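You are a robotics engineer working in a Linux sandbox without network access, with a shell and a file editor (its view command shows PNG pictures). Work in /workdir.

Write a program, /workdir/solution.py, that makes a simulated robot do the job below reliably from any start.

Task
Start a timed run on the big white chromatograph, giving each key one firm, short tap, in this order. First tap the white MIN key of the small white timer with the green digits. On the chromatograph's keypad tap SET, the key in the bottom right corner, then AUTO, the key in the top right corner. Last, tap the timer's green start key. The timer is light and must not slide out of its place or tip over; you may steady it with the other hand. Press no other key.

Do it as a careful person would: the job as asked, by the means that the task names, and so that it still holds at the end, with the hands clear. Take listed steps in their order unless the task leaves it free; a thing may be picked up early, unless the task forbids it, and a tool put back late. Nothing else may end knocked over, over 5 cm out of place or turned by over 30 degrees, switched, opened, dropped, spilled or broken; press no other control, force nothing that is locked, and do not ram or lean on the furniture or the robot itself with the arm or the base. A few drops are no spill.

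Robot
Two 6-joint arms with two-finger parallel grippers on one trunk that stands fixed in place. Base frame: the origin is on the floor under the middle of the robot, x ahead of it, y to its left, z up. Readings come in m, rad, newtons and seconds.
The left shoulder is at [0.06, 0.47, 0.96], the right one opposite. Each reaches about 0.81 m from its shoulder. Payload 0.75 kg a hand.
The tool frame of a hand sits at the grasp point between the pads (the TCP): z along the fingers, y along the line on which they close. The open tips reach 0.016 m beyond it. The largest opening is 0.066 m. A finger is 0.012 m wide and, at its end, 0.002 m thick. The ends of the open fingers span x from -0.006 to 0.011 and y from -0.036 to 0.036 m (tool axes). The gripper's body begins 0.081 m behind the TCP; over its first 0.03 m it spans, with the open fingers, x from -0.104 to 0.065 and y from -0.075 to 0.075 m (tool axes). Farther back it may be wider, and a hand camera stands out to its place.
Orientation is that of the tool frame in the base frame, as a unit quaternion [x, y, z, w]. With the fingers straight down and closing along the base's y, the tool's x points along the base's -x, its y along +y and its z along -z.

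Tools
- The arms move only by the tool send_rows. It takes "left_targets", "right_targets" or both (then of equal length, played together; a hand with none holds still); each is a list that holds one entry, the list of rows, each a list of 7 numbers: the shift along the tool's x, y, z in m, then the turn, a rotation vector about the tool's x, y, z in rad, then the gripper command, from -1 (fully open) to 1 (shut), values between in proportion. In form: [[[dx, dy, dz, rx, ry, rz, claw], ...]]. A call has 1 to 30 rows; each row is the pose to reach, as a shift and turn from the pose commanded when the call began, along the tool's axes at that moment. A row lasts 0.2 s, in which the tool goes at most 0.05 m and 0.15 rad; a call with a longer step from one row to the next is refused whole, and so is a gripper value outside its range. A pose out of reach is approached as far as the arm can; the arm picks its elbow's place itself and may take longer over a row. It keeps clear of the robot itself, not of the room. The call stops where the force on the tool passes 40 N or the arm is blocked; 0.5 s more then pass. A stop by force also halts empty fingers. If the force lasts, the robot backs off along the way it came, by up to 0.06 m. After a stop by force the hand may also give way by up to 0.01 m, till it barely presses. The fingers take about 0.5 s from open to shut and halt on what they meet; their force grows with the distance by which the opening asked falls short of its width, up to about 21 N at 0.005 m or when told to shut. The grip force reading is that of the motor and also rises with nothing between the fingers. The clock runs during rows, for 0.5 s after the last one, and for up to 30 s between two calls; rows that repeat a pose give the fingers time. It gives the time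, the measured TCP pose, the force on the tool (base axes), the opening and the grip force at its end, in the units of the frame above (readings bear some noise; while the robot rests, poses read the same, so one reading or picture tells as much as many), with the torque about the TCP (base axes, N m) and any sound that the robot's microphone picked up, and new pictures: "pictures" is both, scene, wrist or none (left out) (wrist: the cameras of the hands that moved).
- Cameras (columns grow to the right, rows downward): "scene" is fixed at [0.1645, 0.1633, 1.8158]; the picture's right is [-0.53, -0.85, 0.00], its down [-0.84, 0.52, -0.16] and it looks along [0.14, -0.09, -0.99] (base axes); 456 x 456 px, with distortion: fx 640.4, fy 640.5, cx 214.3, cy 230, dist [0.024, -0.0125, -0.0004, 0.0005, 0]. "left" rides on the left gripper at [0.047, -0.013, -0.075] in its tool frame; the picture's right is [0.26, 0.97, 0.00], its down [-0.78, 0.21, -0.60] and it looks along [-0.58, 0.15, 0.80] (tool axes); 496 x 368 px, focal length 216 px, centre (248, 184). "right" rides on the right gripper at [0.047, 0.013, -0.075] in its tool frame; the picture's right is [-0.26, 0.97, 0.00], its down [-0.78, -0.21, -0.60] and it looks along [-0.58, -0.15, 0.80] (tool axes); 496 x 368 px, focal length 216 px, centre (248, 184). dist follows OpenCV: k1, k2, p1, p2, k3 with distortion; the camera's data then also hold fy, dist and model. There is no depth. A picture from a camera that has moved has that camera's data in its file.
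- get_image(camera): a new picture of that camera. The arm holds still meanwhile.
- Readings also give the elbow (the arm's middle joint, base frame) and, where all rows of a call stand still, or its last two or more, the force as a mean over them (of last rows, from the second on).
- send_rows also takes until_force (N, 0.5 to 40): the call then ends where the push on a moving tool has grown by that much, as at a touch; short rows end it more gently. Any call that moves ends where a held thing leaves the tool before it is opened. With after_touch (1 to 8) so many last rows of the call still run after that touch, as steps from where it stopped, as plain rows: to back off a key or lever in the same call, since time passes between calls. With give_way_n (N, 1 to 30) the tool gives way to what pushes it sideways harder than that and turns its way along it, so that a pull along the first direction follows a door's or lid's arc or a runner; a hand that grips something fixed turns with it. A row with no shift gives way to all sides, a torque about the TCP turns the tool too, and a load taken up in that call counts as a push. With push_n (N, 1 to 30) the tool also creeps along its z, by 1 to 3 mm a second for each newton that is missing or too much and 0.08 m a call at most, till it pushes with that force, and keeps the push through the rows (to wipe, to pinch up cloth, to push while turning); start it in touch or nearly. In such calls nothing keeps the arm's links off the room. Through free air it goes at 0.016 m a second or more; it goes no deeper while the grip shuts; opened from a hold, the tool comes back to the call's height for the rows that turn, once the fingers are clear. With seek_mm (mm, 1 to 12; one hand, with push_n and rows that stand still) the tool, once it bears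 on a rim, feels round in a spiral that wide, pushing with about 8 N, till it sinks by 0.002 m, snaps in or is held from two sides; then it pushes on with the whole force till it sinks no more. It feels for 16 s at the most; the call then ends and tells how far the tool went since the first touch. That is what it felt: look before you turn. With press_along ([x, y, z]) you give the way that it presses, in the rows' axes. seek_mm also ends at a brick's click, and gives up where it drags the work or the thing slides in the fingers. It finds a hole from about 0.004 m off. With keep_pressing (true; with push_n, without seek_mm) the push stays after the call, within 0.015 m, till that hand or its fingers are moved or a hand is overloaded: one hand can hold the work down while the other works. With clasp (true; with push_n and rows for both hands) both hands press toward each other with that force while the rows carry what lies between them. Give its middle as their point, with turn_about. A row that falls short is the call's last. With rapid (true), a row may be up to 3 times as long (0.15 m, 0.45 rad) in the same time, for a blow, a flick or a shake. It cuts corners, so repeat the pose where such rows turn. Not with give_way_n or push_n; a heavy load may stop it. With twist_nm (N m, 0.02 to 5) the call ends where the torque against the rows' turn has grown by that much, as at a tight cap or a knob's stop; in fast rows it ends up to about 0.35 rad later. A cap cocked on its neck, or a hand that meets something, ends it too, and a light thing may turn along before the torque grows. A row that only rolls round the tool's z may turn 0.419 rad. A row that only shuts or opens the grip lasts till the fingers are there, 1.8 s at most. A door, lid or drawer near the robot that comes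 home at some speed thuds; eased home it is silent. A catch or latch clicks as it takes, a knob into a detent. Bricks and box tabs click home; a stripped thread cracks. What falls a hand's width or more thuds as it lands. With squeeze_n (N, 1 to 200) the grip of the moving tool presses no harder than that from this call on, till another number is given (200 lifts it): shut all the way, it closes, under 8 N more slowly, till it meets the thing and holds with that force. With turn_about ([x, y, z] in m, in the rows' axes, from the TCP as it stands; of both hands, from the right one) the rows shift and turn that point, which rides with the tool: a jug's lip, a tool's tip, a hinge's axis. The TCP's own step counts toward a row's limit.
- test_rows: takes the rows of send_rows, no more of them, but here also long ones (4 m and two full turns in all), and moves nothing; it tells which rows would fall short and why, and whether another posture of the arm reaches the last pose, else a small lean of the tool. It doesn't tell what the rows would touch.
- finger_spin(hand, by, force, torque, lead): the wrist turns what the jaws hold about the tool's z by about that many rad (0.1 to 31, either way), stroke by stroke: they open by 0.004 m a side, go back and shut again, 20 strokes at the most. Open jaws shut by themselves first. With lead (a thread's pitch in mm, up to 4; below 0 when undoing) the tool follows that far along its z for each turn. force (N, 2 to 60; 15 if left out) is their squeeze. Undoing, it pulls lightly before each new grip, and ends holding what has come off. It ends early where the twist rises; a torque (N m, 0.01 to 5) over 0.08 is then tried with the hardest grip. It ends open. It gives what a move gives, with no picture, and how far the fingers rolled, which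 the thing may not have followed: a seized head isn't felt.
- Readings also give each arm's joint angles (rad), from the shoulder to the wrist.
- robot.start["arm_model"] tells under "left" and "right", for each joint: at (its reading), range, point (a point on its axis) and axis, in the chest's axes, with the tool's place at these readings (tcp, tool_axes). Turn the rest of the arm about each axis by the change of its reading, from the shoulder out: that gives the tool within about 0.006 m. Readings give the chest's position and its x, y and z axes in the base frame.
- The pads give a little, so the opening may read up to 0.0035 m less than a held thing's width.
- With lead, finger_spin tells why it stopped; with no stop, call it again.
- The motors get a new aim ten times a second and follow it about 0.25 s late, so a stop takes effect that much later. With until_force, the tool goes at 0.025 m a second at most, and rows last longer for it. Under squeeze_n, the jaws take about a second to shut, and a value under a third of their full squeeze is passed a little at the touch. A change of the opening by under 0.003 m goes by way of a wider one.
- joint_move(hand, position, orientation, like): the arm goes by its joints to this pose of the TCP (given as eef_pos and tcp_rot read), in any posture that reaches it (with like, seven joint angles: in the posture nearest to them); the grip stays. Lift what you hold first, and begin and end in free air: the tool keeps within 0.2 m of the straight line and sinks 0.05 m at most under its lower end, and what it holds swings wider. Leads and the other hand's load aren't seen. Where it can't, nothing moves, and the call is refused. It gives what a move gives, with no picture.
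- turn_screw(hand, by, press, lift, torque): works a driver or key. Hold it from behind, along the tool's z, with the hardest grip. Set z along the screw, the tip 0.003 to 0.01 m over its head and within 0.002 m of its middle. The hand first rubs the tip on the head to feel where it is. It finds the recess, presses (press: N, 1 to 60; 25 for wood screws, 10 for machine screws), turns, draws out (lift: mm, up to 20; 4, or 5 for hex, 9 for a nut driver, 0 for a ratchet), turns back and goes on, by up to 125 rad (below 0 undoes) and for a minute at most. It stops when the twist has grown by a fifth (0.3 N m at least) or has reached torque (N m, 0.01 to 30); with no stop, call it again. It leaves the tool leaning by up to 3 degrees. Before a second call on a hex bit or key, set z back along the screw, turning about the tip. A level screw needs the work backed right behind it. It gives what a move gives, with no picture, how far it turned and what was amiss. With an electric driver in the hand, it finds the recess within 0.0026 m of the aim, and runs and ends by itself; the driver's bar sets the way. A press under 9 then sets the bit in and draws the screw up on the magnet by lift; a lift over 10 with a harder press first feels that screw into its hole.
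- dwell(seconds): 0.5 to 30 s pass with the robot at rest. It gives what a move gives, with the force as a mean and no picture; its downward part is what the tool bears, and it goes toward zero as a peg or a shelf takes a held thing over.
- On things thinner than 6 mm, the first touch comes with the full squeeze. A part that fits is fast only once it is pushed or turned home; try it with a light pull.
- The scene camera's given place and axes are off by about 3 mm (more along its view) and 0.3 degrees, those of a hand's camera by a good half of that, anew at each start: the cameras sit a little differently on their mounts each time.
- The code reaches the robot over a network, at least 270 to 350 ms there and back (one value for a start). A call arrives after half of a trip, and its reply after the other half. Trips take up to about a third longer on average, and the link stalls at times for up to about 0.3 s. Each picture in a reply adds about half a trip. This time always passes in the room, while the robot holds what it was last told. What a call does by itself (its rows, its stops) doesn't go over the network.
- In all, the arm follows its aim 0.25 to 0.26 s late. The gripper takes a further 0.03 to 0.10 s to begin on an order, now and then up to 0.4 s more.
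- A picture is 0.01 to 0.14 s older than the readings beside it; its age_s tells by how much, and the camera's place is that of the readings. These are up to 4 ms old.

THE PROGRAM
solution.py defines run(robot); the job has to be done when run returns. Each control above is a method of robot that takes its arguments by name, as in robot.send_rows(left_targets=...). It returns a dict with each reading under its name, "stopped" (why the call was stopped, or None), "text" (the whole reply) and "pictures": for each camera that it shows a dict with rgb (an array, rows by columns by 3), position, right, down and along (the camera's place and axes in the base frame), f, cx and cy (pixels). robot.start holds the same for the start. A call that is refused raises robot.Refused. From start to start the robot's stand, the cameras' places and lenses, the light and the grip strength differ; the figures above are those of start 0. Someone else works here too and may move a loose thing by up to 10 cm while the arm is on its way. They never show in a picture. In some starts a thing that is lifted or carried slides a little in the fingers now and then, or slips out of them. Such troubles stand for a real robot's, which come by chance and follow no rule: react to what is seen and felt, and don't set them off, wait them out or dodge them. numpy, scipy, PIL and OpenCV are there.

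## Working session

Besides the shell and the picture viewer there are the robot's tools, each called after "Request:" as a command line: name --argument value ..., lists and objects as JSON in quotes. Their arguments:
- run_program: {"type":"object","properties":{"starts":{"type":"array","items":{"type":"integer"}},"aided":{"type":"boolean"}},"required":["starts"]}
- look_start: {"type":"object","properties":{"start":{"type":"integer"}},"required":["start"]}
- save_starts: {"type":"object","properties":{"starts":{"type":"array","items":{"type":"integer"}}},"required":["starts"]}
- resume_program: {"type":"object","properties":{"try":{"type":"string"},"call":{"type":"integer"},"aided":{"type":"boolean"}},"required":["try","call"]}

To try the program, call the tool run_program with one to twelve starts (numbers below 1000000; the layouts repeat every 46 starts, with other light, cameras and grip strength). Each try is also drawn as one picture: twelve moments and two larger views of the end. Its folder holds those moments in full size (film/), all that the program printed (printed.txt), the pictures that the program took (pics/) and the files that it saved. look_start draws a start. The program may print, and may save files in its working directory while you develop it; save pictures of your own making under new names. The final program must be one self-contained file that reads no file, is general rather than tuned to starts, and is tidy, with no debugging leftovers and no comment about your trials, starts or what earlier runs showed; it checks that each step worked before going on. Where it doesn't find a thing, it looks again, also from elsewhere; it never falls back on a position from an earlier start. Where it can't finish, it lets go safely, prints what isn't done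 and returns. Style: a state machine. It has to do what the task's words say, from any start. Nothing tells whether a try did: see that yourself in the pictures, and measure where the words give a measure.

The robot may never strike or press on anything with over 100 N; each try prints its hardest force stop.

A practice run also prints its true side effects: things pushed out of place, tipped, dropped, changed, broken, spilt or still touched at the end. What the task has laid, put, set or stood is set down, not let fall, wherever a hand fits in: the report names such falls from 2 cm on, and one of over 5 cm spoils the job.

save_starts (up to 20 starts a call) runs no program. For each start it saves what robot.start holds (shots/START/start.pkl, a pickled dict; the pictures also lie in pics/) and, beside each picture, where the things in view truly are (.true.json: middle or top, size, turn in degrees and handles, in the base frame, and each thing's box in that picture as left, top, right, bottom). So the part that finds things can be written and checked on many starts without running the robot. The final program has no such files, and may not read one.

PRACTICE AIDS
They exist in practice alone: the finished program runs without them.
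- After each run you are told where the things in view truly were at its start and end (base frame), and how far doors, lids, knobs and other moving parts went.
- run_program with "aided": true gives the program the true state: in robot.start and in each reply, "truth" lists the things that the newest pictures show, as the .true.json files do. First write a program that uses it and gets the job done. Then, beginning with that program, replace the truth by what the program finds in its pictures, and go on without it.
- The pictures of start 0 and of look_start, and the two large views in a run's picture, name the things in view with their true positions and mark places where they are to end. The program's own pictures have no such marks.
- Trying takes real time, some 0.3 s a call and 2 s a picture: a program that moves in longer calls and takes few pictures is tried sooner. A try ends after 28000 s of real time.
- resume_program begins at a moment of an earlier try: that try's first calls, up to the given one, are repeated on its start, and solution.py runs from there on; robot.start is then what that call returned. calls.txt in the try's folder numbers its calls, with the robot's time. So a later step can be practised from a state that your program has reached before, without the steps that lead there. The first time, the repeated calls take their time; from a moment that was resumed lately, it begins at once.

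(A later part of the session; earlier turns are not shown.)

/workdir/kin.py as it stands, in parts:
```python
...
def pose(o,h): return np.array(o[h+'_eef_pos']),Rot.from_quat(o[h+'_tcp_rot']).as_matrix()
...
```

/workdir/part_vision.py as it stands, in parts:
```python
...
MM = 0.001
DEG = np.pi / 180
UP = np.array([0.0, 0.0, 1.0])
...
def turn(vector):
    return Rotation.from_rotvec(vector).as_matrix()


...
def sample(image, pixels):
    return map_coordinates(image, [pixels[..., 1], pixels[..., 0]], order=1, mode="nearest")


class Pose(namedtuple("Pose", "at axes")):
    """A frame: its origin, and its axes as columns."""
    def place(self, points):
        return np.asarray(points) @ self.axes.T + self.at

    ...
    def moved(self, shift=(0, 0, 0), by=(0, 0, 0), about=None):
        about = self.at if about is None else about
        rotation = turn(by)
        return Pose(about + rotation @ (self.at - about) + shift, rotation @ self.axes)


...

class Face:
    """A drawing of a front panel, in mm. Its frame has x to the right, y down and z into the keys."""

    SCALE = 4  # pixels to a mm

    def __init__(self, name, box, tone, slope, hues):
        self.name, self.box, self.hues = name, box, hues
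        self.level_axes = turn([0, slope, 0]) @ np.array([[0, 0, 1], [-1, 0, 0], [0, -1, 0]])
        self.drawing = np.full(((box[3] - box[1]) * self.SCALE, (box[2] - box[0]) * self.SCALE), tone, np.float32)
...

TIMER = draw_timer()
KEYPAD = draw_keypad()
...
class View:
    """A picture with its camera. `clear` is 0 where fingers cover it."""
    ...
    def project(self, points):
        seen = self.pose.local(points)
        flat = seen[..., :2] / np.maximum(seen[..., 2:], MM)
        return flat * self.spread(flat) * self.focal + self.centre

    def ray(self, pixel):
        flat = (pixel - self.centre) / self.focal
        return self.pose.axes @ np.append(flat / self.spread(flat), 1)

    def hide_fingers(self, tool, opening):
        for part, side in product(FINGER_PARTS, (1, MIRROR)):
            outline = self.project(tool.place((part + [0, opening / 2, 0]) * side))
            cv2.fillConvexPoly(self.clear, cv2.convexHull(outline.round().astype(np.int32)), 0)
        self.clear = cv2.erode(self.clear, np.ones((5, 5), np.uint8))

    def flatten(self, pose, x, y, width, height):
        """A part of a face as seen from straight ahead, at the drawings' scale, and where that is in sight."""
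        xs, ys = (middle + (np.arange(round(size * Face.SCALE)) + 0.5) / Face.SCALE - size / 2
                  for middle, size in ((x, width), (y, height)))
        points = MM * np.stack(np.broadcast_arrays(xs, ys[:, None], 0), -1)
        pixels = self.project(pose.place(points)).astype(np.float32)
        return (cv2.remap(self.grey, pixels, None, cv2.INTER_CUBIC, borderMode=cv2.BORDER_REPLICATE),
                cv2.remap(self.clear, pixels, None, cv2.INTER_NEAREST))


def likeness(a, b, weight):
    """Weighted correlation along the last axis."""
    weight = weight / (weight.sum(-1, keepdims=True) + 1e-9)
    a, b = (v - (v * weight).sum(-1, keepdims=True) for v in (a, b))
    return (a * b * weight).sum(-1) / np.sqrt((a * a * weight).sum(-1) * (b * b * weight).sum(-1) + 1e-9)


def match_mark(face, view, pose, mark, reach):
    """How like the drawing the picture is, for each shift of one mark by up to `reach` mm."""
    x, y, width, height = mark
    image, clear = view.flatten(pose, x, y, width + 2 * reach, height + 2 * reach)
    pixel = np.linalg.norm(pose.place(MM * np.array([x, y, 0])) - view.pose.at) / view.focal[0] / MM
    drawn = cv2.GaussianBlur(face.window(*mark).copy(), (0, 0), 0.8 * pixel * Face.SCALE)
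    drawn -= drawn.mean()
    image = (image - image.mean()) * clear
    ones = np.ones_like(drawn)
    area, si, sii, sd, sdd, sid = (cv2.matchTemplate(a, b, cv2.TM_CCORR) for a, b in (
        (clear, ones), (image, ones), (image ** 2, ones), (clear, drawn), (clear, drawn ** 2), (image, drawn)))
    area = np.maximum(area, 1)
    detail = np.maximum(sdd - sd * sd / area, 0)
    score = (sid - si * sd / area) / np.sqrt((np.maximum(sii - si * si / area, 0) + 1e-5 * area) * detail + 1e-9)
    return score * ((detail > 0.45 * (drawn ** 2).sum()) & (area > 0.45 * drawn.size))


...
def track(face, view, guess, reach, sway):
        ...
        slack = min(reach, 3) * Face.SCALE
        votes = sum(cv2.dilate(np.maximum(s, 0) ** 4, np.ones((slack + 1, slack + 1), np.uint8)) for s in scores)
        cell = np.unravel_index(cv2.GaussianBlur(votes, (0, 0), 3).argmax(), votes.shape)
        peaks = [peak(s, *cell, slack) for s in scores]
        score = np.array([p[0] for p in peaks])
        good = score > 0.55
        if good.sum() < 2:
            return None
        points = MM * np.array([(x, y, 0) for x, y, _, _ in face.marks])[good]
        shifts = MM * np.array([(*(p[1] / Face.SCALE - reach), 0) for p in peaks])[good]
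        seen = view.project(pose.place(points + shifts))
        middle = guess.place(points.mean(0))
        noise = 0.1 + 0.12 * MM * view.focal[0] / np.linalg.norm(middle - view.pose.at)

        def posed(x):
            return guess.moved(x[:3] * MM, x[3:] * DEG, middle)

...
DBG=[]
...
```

View /workdir/tmp/a.png

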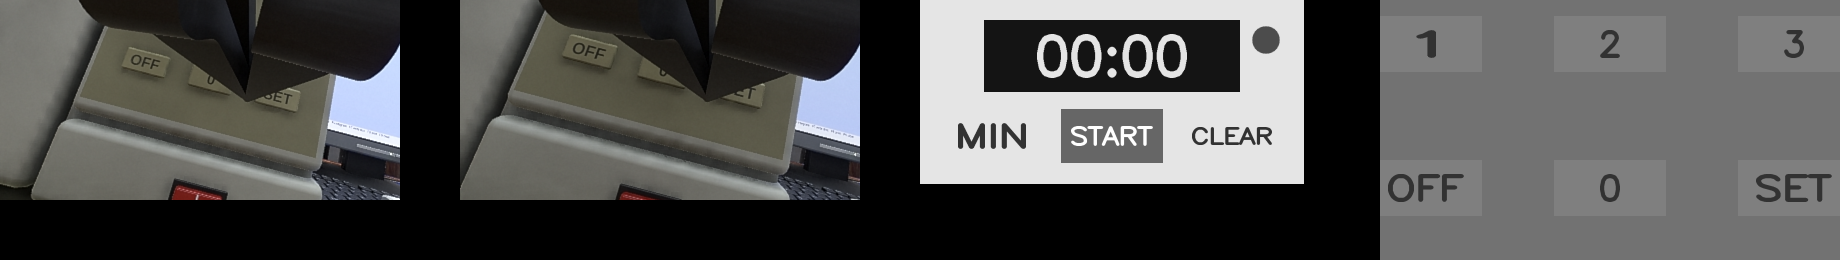

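```bash
cd /workdir; python3 - <<'E'
s=open('part_vision.py').read()
a=s.index('class Face:');b=s.index('TIMER = draw_timer()')
s=s[:a]+'''Mark = namedtuple("Mark", "x y width height depth", defaults=(0,))


class Face:
    """A drawing of a front panel, in mm. Its frame has x to the right, y down and z into the keys.

    `tint` is 1 where the panel shows its telltale colour, whose range of hues is `hues`.
    `marks` are the patches by which the panel is tracked.
    """

    SCALE = 4  # pixels to a mm

    def __init__(self, name, box, tone, slope, hues):
        self.name, self.box, self.hues = name, box, hues
        self.level_axes = turn([0, slope, 0]) @ np.array([[0, 0, 1], [-1, 0, 0], [0, -1, 0]])
        self.drawing = np.full(((box[3] - box[1]) * self.SCALE, (box[2] - box[0]) * self.SCALE), tone, np.float32)
        self.tint = np.zeros_like(self.drawing)
        self.keys = {}
        self.marks = []

    def window(self, x, y, width, height):
        left, right, top, bottom = (round(v * self.SCALE) for v in (
            x - width / 2 - self.box[0], x + width / 2 - self.box[0],
            y - height / 2 - self.box[1], y + height / 2 - self.box[1]))
        return np.s_[top:bottom, left:right]

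    def stamp(self, ink, x, y, width, height, tone):
        left, top, columns, rows = cv2.boundingRect(ink)
        part = self.drawing[self.window(x, y, width, height)]
        cover = cv2.resize(ink[top:top + rows, left:left + columns], part.shape[::-1], interpolation=cv2.INTER_AREA)
        part += (tone - part) * cover / 255

    def add_key(self, label, x, y, size, tone, label_size, label_tone, mark_size):
        coloured = label_tone > tone
        self.drawing[self.window(x, y, *size)] = tone
        self.tint[self.window(x, y, *size)] = coloured
        self.stamp(lettering(label, bold=coloured), x, y, *label_size, label_tone)
        self.keys[label] = MM * np.array([x, y, 0])
        self.marks.append(Mark(x, y, *mark_size))

    def upright(self, at, heading):
        return Pose(at, turn(UP * heading) @ self.level_axes)


def lettering(text, bold):
    return cv2.putText(np.zeros((160, 100 * len(text) + 40), np.uint8), text, (20, 120),
                       cv2.FONT_HERSHEY_SIMPLEX, 4, 255, 20 if bold else 14)


def draw_timer(digits="00:00"):
    """The origin is the green key."""
    face = Face("timer", (-48, -34, 48, 12), 0.8, 37 * DEG, (45, 90))
    face.drawing[face.window(0, -20, 64, 18)] = 0.08
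    face.tint[face.window(0, -20, 40, 13)] = 1
    for digit, x in zip(digits.replace(":", ""), (-15, -6.75, 6.75, 15)):
        face.stamp(lettering(digit, bold=True), x, -20, 5 if digit == "1" else 7.5, 11, 0.9)
    face.stamp(lettering(":", bold=True), 0, -19, 2.5, 8, 0.9)
    face.stamp(cv2.circle(np.zeros((64, 64), np.uint8), (32, 32), 30, 255, -1), 38.5, -24, 7, 7, 0.3)
    face.marks += [Mark(-31, -20, 12, 24), Mark(29, -20, 10, 24), Mark(38.5, -24, 11, 11)]
    face.add_key("MIN", -30, 0, (25, 13), 0.8, (17, 6.5), 0.2, (22, 10))
    face.add_key("START", 0, 0, (25.5, 13.5), 0.4, (20.5, 5), 1.0, (27, 15))
    face.add_key("CLEAR", 30, 0, (25, 13), 0.8, (20, 4.5), 0.2, (22, 10))
    return face


def draw_keypad():
    """The origin is the right one of the two blue keys."""
    face = Face("keypad", (-82, -54, 82, 180), 0.55, 0.0, (90, 125))
    face.drawing[face.window(0, 60.5, 156, 229)] = 0.45
    face.marks += [Mark(x, 172, 14, 14, 2.5) for x in (-73, 73)]
    rows = ("START STOP AUTO", "HEAT COOL IGN", "7 8 9", "4 5 6", "1 2 3", "OFF 0 SET")
    label_sizes = {1: (5, 7), 3: (19, 7), 4: (22.5, 6), 5: (22.5, 5), "IGN": (16.5, 7), "1": (2.5, 7)}
    for row, labels in enumerate(rows):
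        for column, label in enumerate(labels.split()):
            tone, label_tone = (0.3, 0.8) if label in ("HEAT", "COOL") else (0.5, 0.2)
            face.add_key(label, 46 * (column - 1), 36 * (row - 1), (28, 14), tone,
                         label_sizes.get(label, label_sizes[len(label)]), label_tone,
                         (14 if len(label) == 1 else 25, 10))
    return face


'''+s[b:]
s=s.replace('''def flatten(self, pose, x, y, width, height):''','''def flatten(self, pose, x, y, width, height, depth):''').replace("np.broadcast_arrays(xs, ys[:, None], 0)","np.broadcast_arrays(xs, ys[:, None], depth)")
s=s.replace('''    x, y, width, height = mark
    image, clear = view.flatten(pose, x, y, width + 2 * reach, height + 2 * reach)''','''    x, y, width, height, depth = mark
    image, clear = view.flatten(pose, x, y, width + 2 * reach, height + 2 * reach, depth)''')
s=s.replace("face.window(*mark).copy()","face.drawing[face.window(x, y, width, height)].copy()")
s=s.replace("[(x, y, 0) for x, y, _, _ in face.marks]","[(mark.x, mark.y, mark.depth) for mark in face.marks]")
s=s.replace('''def match_mark(''','''def spot(face, view, shoulder):
    """The rough pose of a face anywhere in a picture, within an arm's reach of `shoulder`, or None."""
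    coloured = cv2.inRange(cv2.cvtColor(cv2.blur(view.rgb, (3, 3)), cv2.COLOR_RGB2HSV),
                           (face.hues[0], 35, 35), (face.hues[1], 255, 255)) * (view.clear > 0)
    _, _, stats, centres = cv2.connectedComponentsWithStats(coloured.astype(np.uint8))
    images = [cv2.GaussianBlur(image, (0, 0), 1) for image in (view.grey, coloured.astype(np.float32))]
    step = 3 * Face.SCALE
    grid = np.s_[step // 2:108 * Face.SCALE:step, step // 2::step]
    drawn = [cv2.GaussianBlur(image, (0, 0), step / 1.7)[grid].ravel() for image in (face.drawing, face.tint)]
    ys, xs = (v[grid].ravel() / Face.SCALE for v in np.indices(face.drawing.shape))
    points = MM * np.column_stack([xs + face.box[0], ys + face.box[1], 0 * xs])

    def score(placed):
        pixels = view.project(placed)
        inside = ((pixels >= 0) & (pixels < view.grey.shape[::-1])).all(-1)
        weight = sample(view.clear, pixels) * inside
        like = sum(likeness(sample(image, pixels), d, weight) for image, d in zip(images, drawn)) / 2
        return like * np.minimum(weight.mean(-1) / 0.6, 1) * np.minimum(weight @ drawn[1] / drawn[1].sum() / 0.8, 1)

    guesses = []
    for blob in 1 + np.argsort(-stats[1:, cv2.CC_STAT_AREA])[:40]:
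        distances = 0.027 * view.focal[0] / stats[blob, 2:4].max() * np.geomspace(0.5, 1.7, 24)
        origins = view.pose.at + view.ray(centres[blob]) * distances[distances > 0.08, None]
        origins = origins[np.linalg.norm(origins - shoulder, axis=1) < 0.95]
        for heading in np.arange(-45, 46, 15) * DEG if len(origins) else ():
            scores = score(face.upright(origins[:, None], heading).place(points))
            guesses.append((scores.max(), face.upright(origins[scores.argmax()], heading)))

    best_score, best = 0.6, None
    for _, guess in sorted(guesses, key=lambda g: -g[0])[:3]:
        def posed(x, guess=guess):
            return guess.moved(view.pose.axes[:, :2] @ x[:2] * MM + (guess.at - view.pose.at) * x[2] / 100, x[3:] * DEG)

        fit = minimize(lambda x: 4e-4 * (x[3:5] @ x[3:5]) - score(posed(x).place(points)), np.zeros(6),
                       method="Nelder-Mead", options={"initial_simplex": 3 * np.eye(7, 6, -1), "maxfev": 200})
        if -fit.fun > best_score:
            best_score, best = -fit.fun, posed(fit.x)
    DBG[:] = [best_score]
    return best


def match_mark(''')
open('part_vision.py','w').write(s)
E
python3 t1.py | grep -E "FAIL|^\(|^9 1[1-4]"; cat > t2.py <<'E'
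import pickle,time,os,json,glob
from part_vision import *
import part_vision as pv
from kin import pose
np.set_printoptions(precision=2,suppress=True,linewidth=200)
res={}
def one(tag,s,o,h,face,true,sh):
    v=View(o['pictures'][h])
    if h!='scene': v.hide_fingers(Pose(*pose(o,h)),o[h+'_opening'])
    t=time.time();p=spot(face,v,np.array([.06,sh,.96]))
    res.setdefault(tag,[]).append((s,pv.DBG[0],np.nan if p is None else np.linalg.norm(p.at-true)*1000,np.nan if p is None else abs(np.degrees(np.arctan2(p.axes[0,0],-p.axes[1,0]))),time.time()-t))
for s in sorted(map(int,os.listdir('shots'))):
    T={t['name']:t for f in glob.glob(f'shots/{s}/pics/*.true.json') for t in json.load(open(f))['things']}
    o=pickle.load(open(f'shots/{s}/start.pkl','rb'))
    tk=T['timer start key']['handles'][0];kk=np.add(T['auto key on the white chromatograph']['handles'][0],[0,.046,-.036])
    one('t-scene',s,o,'scene',TIMER,tk,-.47);one('t-right',s,o,'right',TIMER,tk,-.47);one('k-scene',s,o,'scene',KEYPAD,kk,.47);one('k-left',s,o,'left',KEYPAD,kk,.47)
    if os.path.exists(f'runs/007_start{s}'):
        L=pickle.load(open(f'runs/007_start{s}/log.pkl','rb'))
        one('t-near',s,L[1][2],'right',TIMER,tk,-.47);one('t-near',s,L[2][2],'right',TIMER,tk,-.47);one('k-near',s,L[10][2],'left',KEYPAD,kk,.47);one('k-near',s,L[15][2],'left',KEYPAD,kk,.47)
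for k,r in res.items():
    r=np.array(r);ok=~np.isnan(r[:,2])
    print(k,ok.sum(),len(r),'score',np.percentile(r[ok,1],[0,10,50]),'err',np.percentile(r[ok,2],[50,90,100]),'head',np.percentile(r[ok,3],[50,90,100]),'t',r[:,4].max().round(2),'bad',r[r[:,2]>60][:,:3].round(2).tolist(), 'miss',r[~ok,0].astype(int)[:14])
E
python3 t2.py
```

```text
9 11 4 5 0.90 true-read [-2.  15.4 -7.1] [-0.2  1.2  2.3] vs eef [-0.6 -0.  -0.9]
9 12 4 5 0.88 true-read [-4.  15.7 -8. ] [-0.4 -0.8  2.1] vs eef [ 0.1  0.3 -1.1]
9 13 3 3 0.90 true-read [-4.  15.8 -7.3] [-0.5 -0.9  2. ] vs eef [-0.3  0.  -0.9]
9 14 3 4 0.90 true-read [-3.3 17.5 -9.8] [-0.3 -1.4  1.2] vs eef [-0.2  0.1 -0.9]
('keypad', 0) 29 [-0.13 -0.02  0.91] [0.12 0.21 0.03]
('keypad', 1) 32 [0.03 0.03 0.94] [0.06 0.04 0.02]
('keypad', 2) 37 [-0.14  0.09  0.88] [0.14 0.07 0.07]
('keypad', 3) 23 [0.07 0.04 0.89] [0.07 0.07 0.05]
('keypad', 4) 23 [-0.05 -0.03  0.9 ] [0.11 0.14 0.07]
('keypad', 5) 40 [ 0.07 -0.04  0.89] [0.32 0.29 0.06]
('keypad', 6) 40 [ 0.12 -0.06  0.92] [0.2  0.29 0.05]
('keypad', 7) 39 [ 0.15 -0.03  0.91] [0.06 0.06 0.04]
('keypad', 8) 39 [-0.23 -0.05  0.9 ] [0.26 0.18 0.06]
('keypad', 9) 38 [-0.04  0.01  0.89] [0.12 0.19 0.07]
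('keypad', 10) 34 [-0.02 -0.07  0.9 ] [0.34 0.15 0.06]
('keypad', 11) 21 [0.2  0.01 0.86] [0.12 0.15 0.05]
('keypad', 12) 16 [-0.11 -0.03  0.86] [0.06 0.13 0.07]
('keypad', 13) 12 [ 0.03 -0.07  0.88] [0.06 0.29 0.07]
('keypad', 14) 10 [-0.49  0.04  0.81] [0.22 0.34 0.08]
('keypad', 15) 4 [-0.03 -0.11  0.84] [0.01 0.03 0.08]
('keypad', 16) 2 [-0.06  0.06  0.85] [0.   0.02 0.09]
('keypad', 17) 32 [0.49 0.07 0.87] [0.49 0.08 0.04]
('keypad', 18) 24 [ 0.01 -0.11  0.92] [0.1  0.1  0.03]
('keypad', 19) 29 [-0.17 -0.04  0.9 ] [0.17 0.07 0.04]
('timer', 0) 33 [0.04 0.27 0.96] [0.2  0.56 0.05]
('timer', 1) 45 [0.07 0.11 0.96] [0.15 0.22 0.03]
('timer', 2) 43 [0.07 0.01 0.97] [0.07 0.1  0.02]
('timer', 3) 54 [-0.06 -0.07  0.79] [0.07 0.09 0.07]
('timer', 4) 54 [0.02 0.07 0.84] [0.16 0.15 0.07]
('timer', 5) 55 [-0.11 -0.15  0.81] [0.16 0.15 0.08]
t-scene 43 60 score [0.6  0.79 0.93] err [ 20.94  31.19 140.02] head [0.2  0.85 2.91] t 0.21 bad [[32.0, 0.79, 140.02], [36.0, 0.6, 106.05]] miss [   0    1    2    6    9   14   17   18   23   25   30   38   40 1001]
t-right 38 60 score [0.65 0.84 0.88] err [ 20.7   41.36 119.81] head [1.88 3.69 5.7 ] t 0.15 bad [[23.0, 0.65, 119.81]] miss [ 1  4  5  6  7  9 11 13 16 19 21 28 29 32]
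k-scene 23 60 score [0.61 0.62 0.68] err [16.08 34.84 37.63] head [0.39 0.87 1.35] t 2.12 bad [] miss [ 1  2  4  5  7  8 10 11 12 13 14 18 19 21]
k-left 53 60 score [0.6  0.66 0.75] err [12.79 22.99 29.77] head [1.38 3.67 6.72] t 1.39 bad [] miss [    0    27    29    32    44    48 50005]
t-near 16 16 score [0.89 0.89 0.92] err [ 8.89 22.27 26.04] head [3.66 6.61 6.95] t 0.15 bad [] miss []
k-near 16 16 score [0.7  0.72 0.79] err [20.22 31.89 35.79] head [1.55 4.76 6.11] t 0.92 bad [] miss []
```

```bash
cd /workdir && ls && cat part_vision.py
```

```text
e1.py
e2.py
e3.py
exp_common.py
fcal.py
g1.py
g2.py
kin.py
mont.py
part_vision.py
pics
runs
shots
show.py
solution.py
start0
t1.py
t2.py
tmp
tr.py
v.py
"""Start a timed run: tap MIN on the timer, SET and AUTO on the chromatograph, then the timer's START.

The joint readings place a fingertip only to a centimetre or two, so every tap is aimed with the
hand's own camera: the camera's seat is measured from the fingers in its picture, and the key's
place from the printed labels around it. The key's click tells that a tap took.
"""
from collections import namedtuple
from itertools import product

import cv2
import numpy as np
from scipy.ndimage import map_coordinates
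from scipy.optimize import least_squares, minimize
from scipy.spatial.transform import Rotation

MM = 0.001
DEG = np.pi / 180
UP = np.array([0.0, 0.0, 1.0])
MIRROR = np.array([1, -1, 1])

# One shut finger in tool axes: the edges that outline its end, and convex parts that cover it.
FINGER_EDGES = MM * np.array([[[11.34, 9.40, 1.52], [8.10, 3.60, 16.52]],
                              [[8.10, 0.00, 16.52], [-1.20, 0.00, 16.54]],
                              [[-1.20, 0.00, 16.54], [-6.67, 1.50, 1.54]]])
FINGER_PARTS = [
    MM * np.array([[8, 0, 16.5], [8, 3.6, 16.5], [-1.5, 0, 16.5], *product((21, -23), (0, 27), (-43,))]),
    MM * np.array([[20 + 8 * np.cos(a), y, -50 + 8 * np.sin(a)]
                   for a in np.arange(0, 360, 30) * DEG for y in (1, 26.5)]),
    MM * np.array(list(product((22, -23), (-3, 29), (-50, -80))))]


class Trouble(Exception):
    """The present step cannot go on as it is."""


# ---------------------------------------------------------------- geometry

def turn(vector):
    return Rotation.from_rotvec(vector).as_matrix()


def turn_vector(matrix):
    return Rotation.from_matrix(matrix).as_rotvec()


def unit(vector):
    return vector / np.linalg.norm(vector, axis=-1, keepdims=True)


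def sample(image, pixels):
    return map_coordinates(image, [pixels[..., 1], pixels[..., 0]], order=1, mode="nearest")


class Pose(namedtuple("Pose", "at axes")):
    """A frame: its origin, and its axes as columns."""

    def place(self, points):
        return np.asarray(points) @ self.axes.T + self.at

    def local(self, points):
        return (points - self.at) @ self.axes

    def moved(self, shift=(0, 0, 0), by=(0, 0, 0), about=None):
        about = self.at if about is None else about
        rotation = turn(by)
        return Pose(about + rotation @ (self.at - about) + shift, rotation @ self.axes)


# ---------------------------------------------------------------- what the two front panels look like

Mark = namedtuple("Mark", "x y width height depth", defaults=(0,))


class Face:
    """A drawing of a front panel, in mm. Its frame has x to the right, y down and z into the keys.

    `tint` is 1 where the panel shows its telltale colour, whose range of hues is `hues`.
    `marks` are the patches by which the panel is tracked.
    """

    SCALE = 4  # pixels to a mm

    def __init__(self, name, box, tone, slope, hues):
        self.name, self.box, self.hues = name, box, hues
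        self.level_axes = turn([0, slope, 0]) @ np.array([[0, 0, 1], [-1, 0, 0], [0, -1, 0]])
        self.drawing = np.full(((box[3] - box[1]) * self.SCALE, (box[2] - box[0]) * self.SCALE), tone, np.float32)
        self.tint = np.zeros_like(self.drawing)
        self.keys = {}
        self.marks = []

    def window(self, x, y, width, height):
        left, right, top, bottom = (round(v * self.SCALE) for v in (
            x - width / 2 - self.box[0], x + width / 2 - self.box[0],
            y - height / 2 - self.box[1], y + height / 2 - self.box[1]))
        return np.s_[top:bottom, left:right]

    def stamp(self, ink, x, y, width, height, tone):
        left, top, columns, rows = cv2.boundingRect(ink)
        part = self.drawing[self.window(x, y, width, height)]
        cover = cv2.resize(ink[top:top + rows, left:left + columns], part.shape[::-1], interpolation=cv2.INTER_AREA)
        part += (tone - part) * cover / 255

    def add_key(self, label, x, y, size, tone, label_size, label_tone, mark_size):
        coloured = label_tone > tone
        self.drawing[self.window(x, y, *size)] = tone
        self.tint[self.window(x, y, *size)] = coloured
        self.stamp(lettering(label, bold=coloured), x, y, *label_size, label_tone)
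        self.keys[label] = MM * np.array([x, y, 0])
        self.marks.append(Mark(x, y, *mark_size))

    def upright(self, at, heading):
        return Pose(at, turn(UP * heading) @ self.level_axes)


def lettering(text, bold):
    return cv2.putText(np.zeros((160, 100 * len(text) + 40), np.uint8), text, (20, 120),
                       cv2.FONT_HERSHEY_SIMPLEX, 4, 255, 20 if bold else 14)


def draw_timer(digits="00:00"):
    """The origin is the green key."""
    face = Face("timer", (-48, -34, 48, 12), 0.8, 37 * DEG, (45, 90))
    face.drawing[face.window(0, -20, 64, 18)] = 0.08
    face.tint[face.window(0, -20, 40, 13)] = 1
    for digit, x in zip(digits.replace(":", ""), (-15, -6.75, 6.75, 15)):
        face.stamp(lettering(digit, bold=True), x, -20, 5 if digit == "1" else 7.5, 11, 0.9)
    face.stamp(lettering(":", bold=True), 0, -19, 2.5, 8, 0.9)
    face.stamp(cv2.circle(np.zeros((64, 64), np.uint8), (32, 32), 30, 255, -1), 38.5, -24, 7, 7, 0.3)
    face.marks += [Mark(-31, -20, 12, 24), Mark(29, -20, 10, 24), Mark(38.5, -24, 11, 11)]
    face.add_key("MIN", -30, 0, (25, 13), 0.8, (17, 6.5), 0.2, (22, 10))
    face.add_key("START", 0, 0, (25.5, 13.5), 0.4, (20.5, 5), 1.0, (27, 15))
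    face.add_key("CLEAR", 30, 0, (25, 13), 0.8, (20, 4.5), 0.2, (22, 10))
    return face


def draw_keypad():
    """The origin is the right one of the two blue keys."""
    face = Face("keypad", (-82, -54, 82, 180), 0.55, 0.0, (90, 125))
    face.drawing[face.window(0, 60.5, 156, 229)] = 0.45
    face.marks += [Mark(x, 172, 14, 14, 2.5) for x in (-73, 73)]
    rows = ("START STOP AUTO", "HEAT COOL IGN", "7 8 9", "4 5 6", "1 2 3", "OFF 0 SET")
    label_sizes = {1: (5, 7), 3: (19, 7), 4: (22.5, 6), 5: (22.5, 5), "IGN": (16.5, 7), "1": (2.5, 7)}
    for row, labels in enumerate(rows):
        for column, label in enumerate(labels.split()):
            tone, label_tone = (0.3, 0.8) if label in ("HEAT", "COOL") else (0.5, 0.2)
            face.add_key(label, 46 * (column - 1), 36 * (row - 1), (28, 14), tone,
                         label_sizes.get(label, label_sizes[len(label)]), label_tone,
                         (14 if len(label) == 1 else 25, 10))
    return face


TIMER = draw_timer()
KEYPAD = draw_keypad()


# ---------------------------------------------------------------- seeing

class View:
    """A picture with its camera. `clear` is 0 where fingers cover it."""

    def __init__(self, picture, pose=None):
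        self.rgb = np.ascontiguousarray(picture["rgb"], np.uint8)
        self.grey = cv2.cvtColor(self.rgb.astype(np.float32) / 255, cv2.COLOR_RGB2GRAY)
        self.clear = np.ones_like(self.grey)
        axes = turn(turn_vector(np.column_stack([picture[k] for k in ("right", "down", "along")])))
        self.pose = pose or Pose(np.array(picture["position"]), axes)
        self.focal = np.array([picture["f"], picture.get("fy", picture["f"])])
        self.centre = np.array([picture["cx"], picture["cy"]]) - 0.5
        self.k1, self.k2 = picture.get("dist", (0, 0))[:2]

    def spread(self, flat):
        squared = np.minimum((flat ** 2).sum(-1, keepdims=True), 1)
        return 1 + self.k1 * squared + self.k2 * squared ** 2

    def project(self, points):
        seen = self.pose.local(points)
        flat = seen[..., :2] / np.maximum(seen[..., 2:], MM)
        return flat * self.spread(flat) * self.focal + self.centre

    def ray(self, pixel):
        flat = (pixel - self.centre) / self.focal
        return self.pose.axes @ np.append(flat / self.spread(flat), 1)

    def hide_fingers(self, tool, opening):
        for part, side in product(FINGER_PARTS, (1, MIRROR)):
            outline = self.project(tool.place((part + [0, opening / 2, 0]) * side))
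            cv2.fillConvexPoly(self.clear, cv2.convexHull(outline.round().astype(np.int32)), 0)
        self.clear = cv2.erode(self.clear, np.ones((5, 5), np.uint8))

    def flatten(self, pose, x, y, width, height, depth):
        """A part of a face as seen from straight ahead, at the drawings' scale, and where that is in sight."""
        xs, ys = (middle + (np.arange(round(size * Face.SCALE)) + 0.5) / Face.SCALE - size / 2
                  for middle, size in ((x, width), (y, height)))
        points = MM * np.stack(np.broadcast_arrays(xs, ys[:, None], depth), -1)
        pixels = self.project(pose.place(points)).astype(np.float32)
        return (cv2.remap(self.grey, pixels, None, cv2.INTER_CUBIC, borderMode=cv2.BORDER_REPLICATE),
                cv2.remap(self.clear, pixels, None, cv2.INTER_NEAREST))


def likeness(a, b, weight):
    """Weighted correlation along the last axis."""
    weight = weight / (weight.sum(-1, keepdims=True) + 1e-9)
    a, b = (v - (v * weight).sum(-1, keepdims=True) for v in (a, b))
    return (a * b * weight).sum(-1) / np.sqrt((a * a * weight).sum(-1) * (b * b * weight).sum(-1) + 1e-9)


def spot(face, view, shoulder):
    """The rough pose of a face anywhere in a picture, within an arm's reach of `shoulder`, or None."""
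    coloured = cv2.inRange(cv2.cvtColor(cv2.blur(view.rgb, (3, 3)), cv2.COLOR_RGB2HSV),
                           (face.hues[0], 35, 35), (face.hues[1], 255, 255)) * (view.clear > 0)
    _, _, stats, centres = cv2.connectedComponentsWithStats(coloured.astype(np.uint8))
    images = [cv2.GaussianBlur(image, (0, 0), 1) for image in (view.grey, coloured.astype(np.float32))]
    step = 3 * Face.SCALE
    grid = np.s_[step // 2:108 * Face.SCALE:step, step // 2::step]
    drawn = [cv2.GaussianBlur(image, (0, 0), step / 1.7)[grid].ravel() for image in (face.drawing, face.tint)]
    ys, xs = (v[grid].ravel() / Face.SCALE for v in np.indices(face.drawing.shape))
    points = MM * np.column_stack([xs + face.box[0], ys + face.box[1], 0 * xs])

    def score(placed):
        pixels = view.project(placed)
        inside = ((pixels >= 0) & (pixels < view.grey.shape[::-1])).all(-1)
        weight = sample(view.clear, pixels) * inside
        like = sum(likeness(sample(image, pixels), d, weight) for image, d in zip(images, drawn)) / 2
        return like * np.minimum(weight.mean(-1) / 0.6, 1) * np.minimum(weight @ drawn[1] / drawn[1].sum() / 0.8, 1)

    guesses = []
    for blob in 1 + np.argsort(-stats[1:, cv2.CC_STAT_AREA])[:40]:
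        distances = 0.027 * view.focal[0] / stats[blob, 2:4].max() * np.geomspace(0.5, 1.7, 24)
        origins = view.pose.at + view.ray(centres[blob]) * distances[distances > 0.08, None]
        origins = origins[np.linalg.norm(origins - shoulder, axis=1) < 0.95]
        for heading in np.arange(-45, 46, 15) * DEG if len(origins) else ():
            scores = score(face.upright(origins[:, None], heading).place(points))
            guesses.append((scores.max(), face.upright(origins[scores.argmax()], heading)))

    best_score, best = 0.6, None
    for _, guess in sorted(guesses, key=lambda g: -g[0])[:3]:
        def posed(x, guess=guess):
            return guess.moved(view.pose.axes[:, :2] @ x[:2] * MM + (guess.at - view.pose.at) * x[2] / 100, x[3:] * DEG)

        fit = minimize(lambda x: 4e-4 * (x[3:5] @ x[3:5]) - score(posed(x).place(points)), np.zeros(6),
                       method="Nelder-Mead", options={"initial_simplex": 3 * np.eye(7, 6, -1), "maxfev": 200})
        if -fit.fun > best_score:
            best_score, best = -fit.fun, posed(fit.x)
    DBG[:] = [best_score]
    return best


def match_mark(face, view, pose, mark, reach):
    """How like the drawing the picture is, for each shift of one mark by up to `reach` mm."""
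    x, y, width, height, depth = mark
    image, clear = view.flatten(pose, x, y, width + 2 * reach, height + 2 * reach, depth)
    pixel = np.linalg.norm(pose.place(MM * np.array([x, y, 0])) - view.pose.at) / view.focal[0] / MM
    drawn = cv2.GaussianBlur(face.drawing[face.window(x, y, width, height)].copy(), (0, 0), 0.8 * pixel * Face.SCALE)
    drawn -= drawn.mean()
    image = (image - image.mean()) * clear
    ones = np.ones_like(drawn)
    area, si, sii, sd, sdd, sid = (cv2.matchTemplate(a, b, cv2.TM_CCORR) for a, b in (
        (clear, ones), (image, ones), (image ** 2, ones), (clear, drawn), (clear, drawn ** 2), (image, drawn)))
    area = np.maximum(area, 1)
    detail = np.maximum(sdd - sd * sd / area, 0)
    score = (sid - si * sd / area) / np.sqrt((np.maximum(sii - si * si / area, 0) + 1e-5 * area) * detail + 1e-9)
    return score * ((detail > 0.45 * (drawn ** 2).sum()) & (area > 0.45 * drawn.size))


def peak(score, row, column, radius):
    """The best score near a cell, and its place (column, row) to a part of a cell."""
    top, left = max(row - radius, 1), max(column - radius, 1)
    near = score[top:min(row + radius + 1, len(score) - 1), left:min(column + radius + 1, len(score) - 1)]
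    row, column = np.add(np.unravel_index(near.argmax(), near.shape), (top, left))
    fine = [np.clip((after - before) / max(2 * (2 * middle - before - after), 1e-6), -0.5, 0.5)
            for before, middle, after in (score[row, column - 1:column + 2], score[row - 1:row + 2, column])]
    return score[row, column], np.array([column, row]) + fine


Fix = namedtuple("Fix", "pose marks score")


def track(face, view, guess, reach, sway):
    """Fit a face's pose to its marks, from a guess good to `reach` mm and `sway` rad. None if they don't fit."""
    pose = guess
    for reach in (reach, 4, 2):
        scores = [match_mark(face, view, pose, mark, reach) for mark in face.marks]
        slack = min(reach, 3) * Face.SCALE
        votes = sum(cv2.dilate(np.maximum(s, 0) ** 4, np.ones((slack + 1, slack + 1), np.uint8)) for s in scores)
        cell = np.unravel_index(cv2.GaussianBlur(votes, (0, 0), 3).argmax(), votes.shape)
        peaks = [peak(s, *cell, slack) for s in scores]
        score = np.array([p[0] for p in peaks])
        good = score > 0.55
        if good.sum() < 2:
            return None
        points = MM * np.array([(mark.x, mark.y, mark.depth) for mark in face.marks])[good]
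        shifts = MM * np.array([(*(p[1] / Face.SCALE - reach), 0) for p in peaks])[good]
        seen = view.project(pose.place(points + shifts))
        middle = guess.place(points.mean(0))
        noise = 0.1 + 0.12 * MM * view.focal[0] / np.linalg.norm(middle - view.pose.at)

        def posed(x):
            return guess.moved(x[:3] * MM, x[3:] * DEG, middle)

        def misfit(x):
            off = (view.project(posed(x).place(points)) - seen).ravel() / noise
            return np.concatenate([off / (1 + (off / 2) ** 2) ** 0.25, x[:3] / 30, x[3:] * DEG / sway])

        pose = posed(least_squares(misfit, np.zeros(6)).x)
    fitting = np.linalg.norm(view.project(pose.place(points)) - seen, axis=1) < 5 * noise
    DBG[:] = [score, good, shifts]
    if fitting.sum() < max(2, 0.6 * (score != 0).sum()):
        return None
    return Fix(pose, fitting.sum(), score[good][fitting].mean())
DBG=[]

def camera_seat(view, bright, tool, opening):
    """Where the hand's camera sits in tool axes, from the outline of the open fingers in the image `bright`.

    None unless every edge of both fingers stands out from what lies behind it.
    """
    begin, end = FINGER_EDGES[:, None, 0], FINGER_EDGES[:, None, 1]
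    points = begin + np.linspace(0.2, 0.8, 7)[:, None] * (end - begin) + [0, opening / 2, 0]
    step = 0.1 * (end - begin)
    ahead = tool.place(np.concatenate([points + step, (points - step) * MIRROR]).reshape(-1, 3))
    points = tool.place(np.concatenate([points, points * MIRROR]).reshape(-1, 3))
    outward = unit(view.project(ahead) - view.project(points))[:, ::-1] * [-1, 1]
    image = cv2.GaussianBlur(bright.astype(np.float32), (0, 0), 0.7) + 10

    shifts = MM * np.mgrid[-6:7, -6:7, -9:10].reshape(3, -1).T @ view.pose.axes.T
    pixels = view.project(points - shifts[:, None])
    contrast = np.log(sample(image, pixels + 2 * outward) / sample(image, pixels - 2 * outward))
    shift = shifts[np.tanh(contrast).sum(1).argmax()]

    pixels = view.project(points - shift)
    offsets = np.arange(-3, 3.01, 0.1)
    across = pixels + outward * offsets[:, None, None]
    rise = sample(image, across + 0.7 * outward) - sample(image, across - 0.7 * outward)
    sharp = rise.max(0) > 8
    weight = np.maximum(rise - rise.max(0) / 2, 0) + 1e-9
    edge = pixels + outward * (offsets @ weight / weight.sum(0))[:, None]

    def misfit(x):
        return ((view.project(points - x * MM) - edge) * outward).sum(1)

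    x = least_squares(lambda x: np.append(misfit(x)[sharp] / 0.2, x / 3), shift / MM, loss="soft_l1").x
    fitting = (sharp & (np.abs(misfit(x)) < 0.6)).reshape(6, -1)
    if fitting.mean() < 0.8 or fitting.mean(1).min() < 0.4:
        return None
    return tool.local(view.pose.at + x * MM)
```

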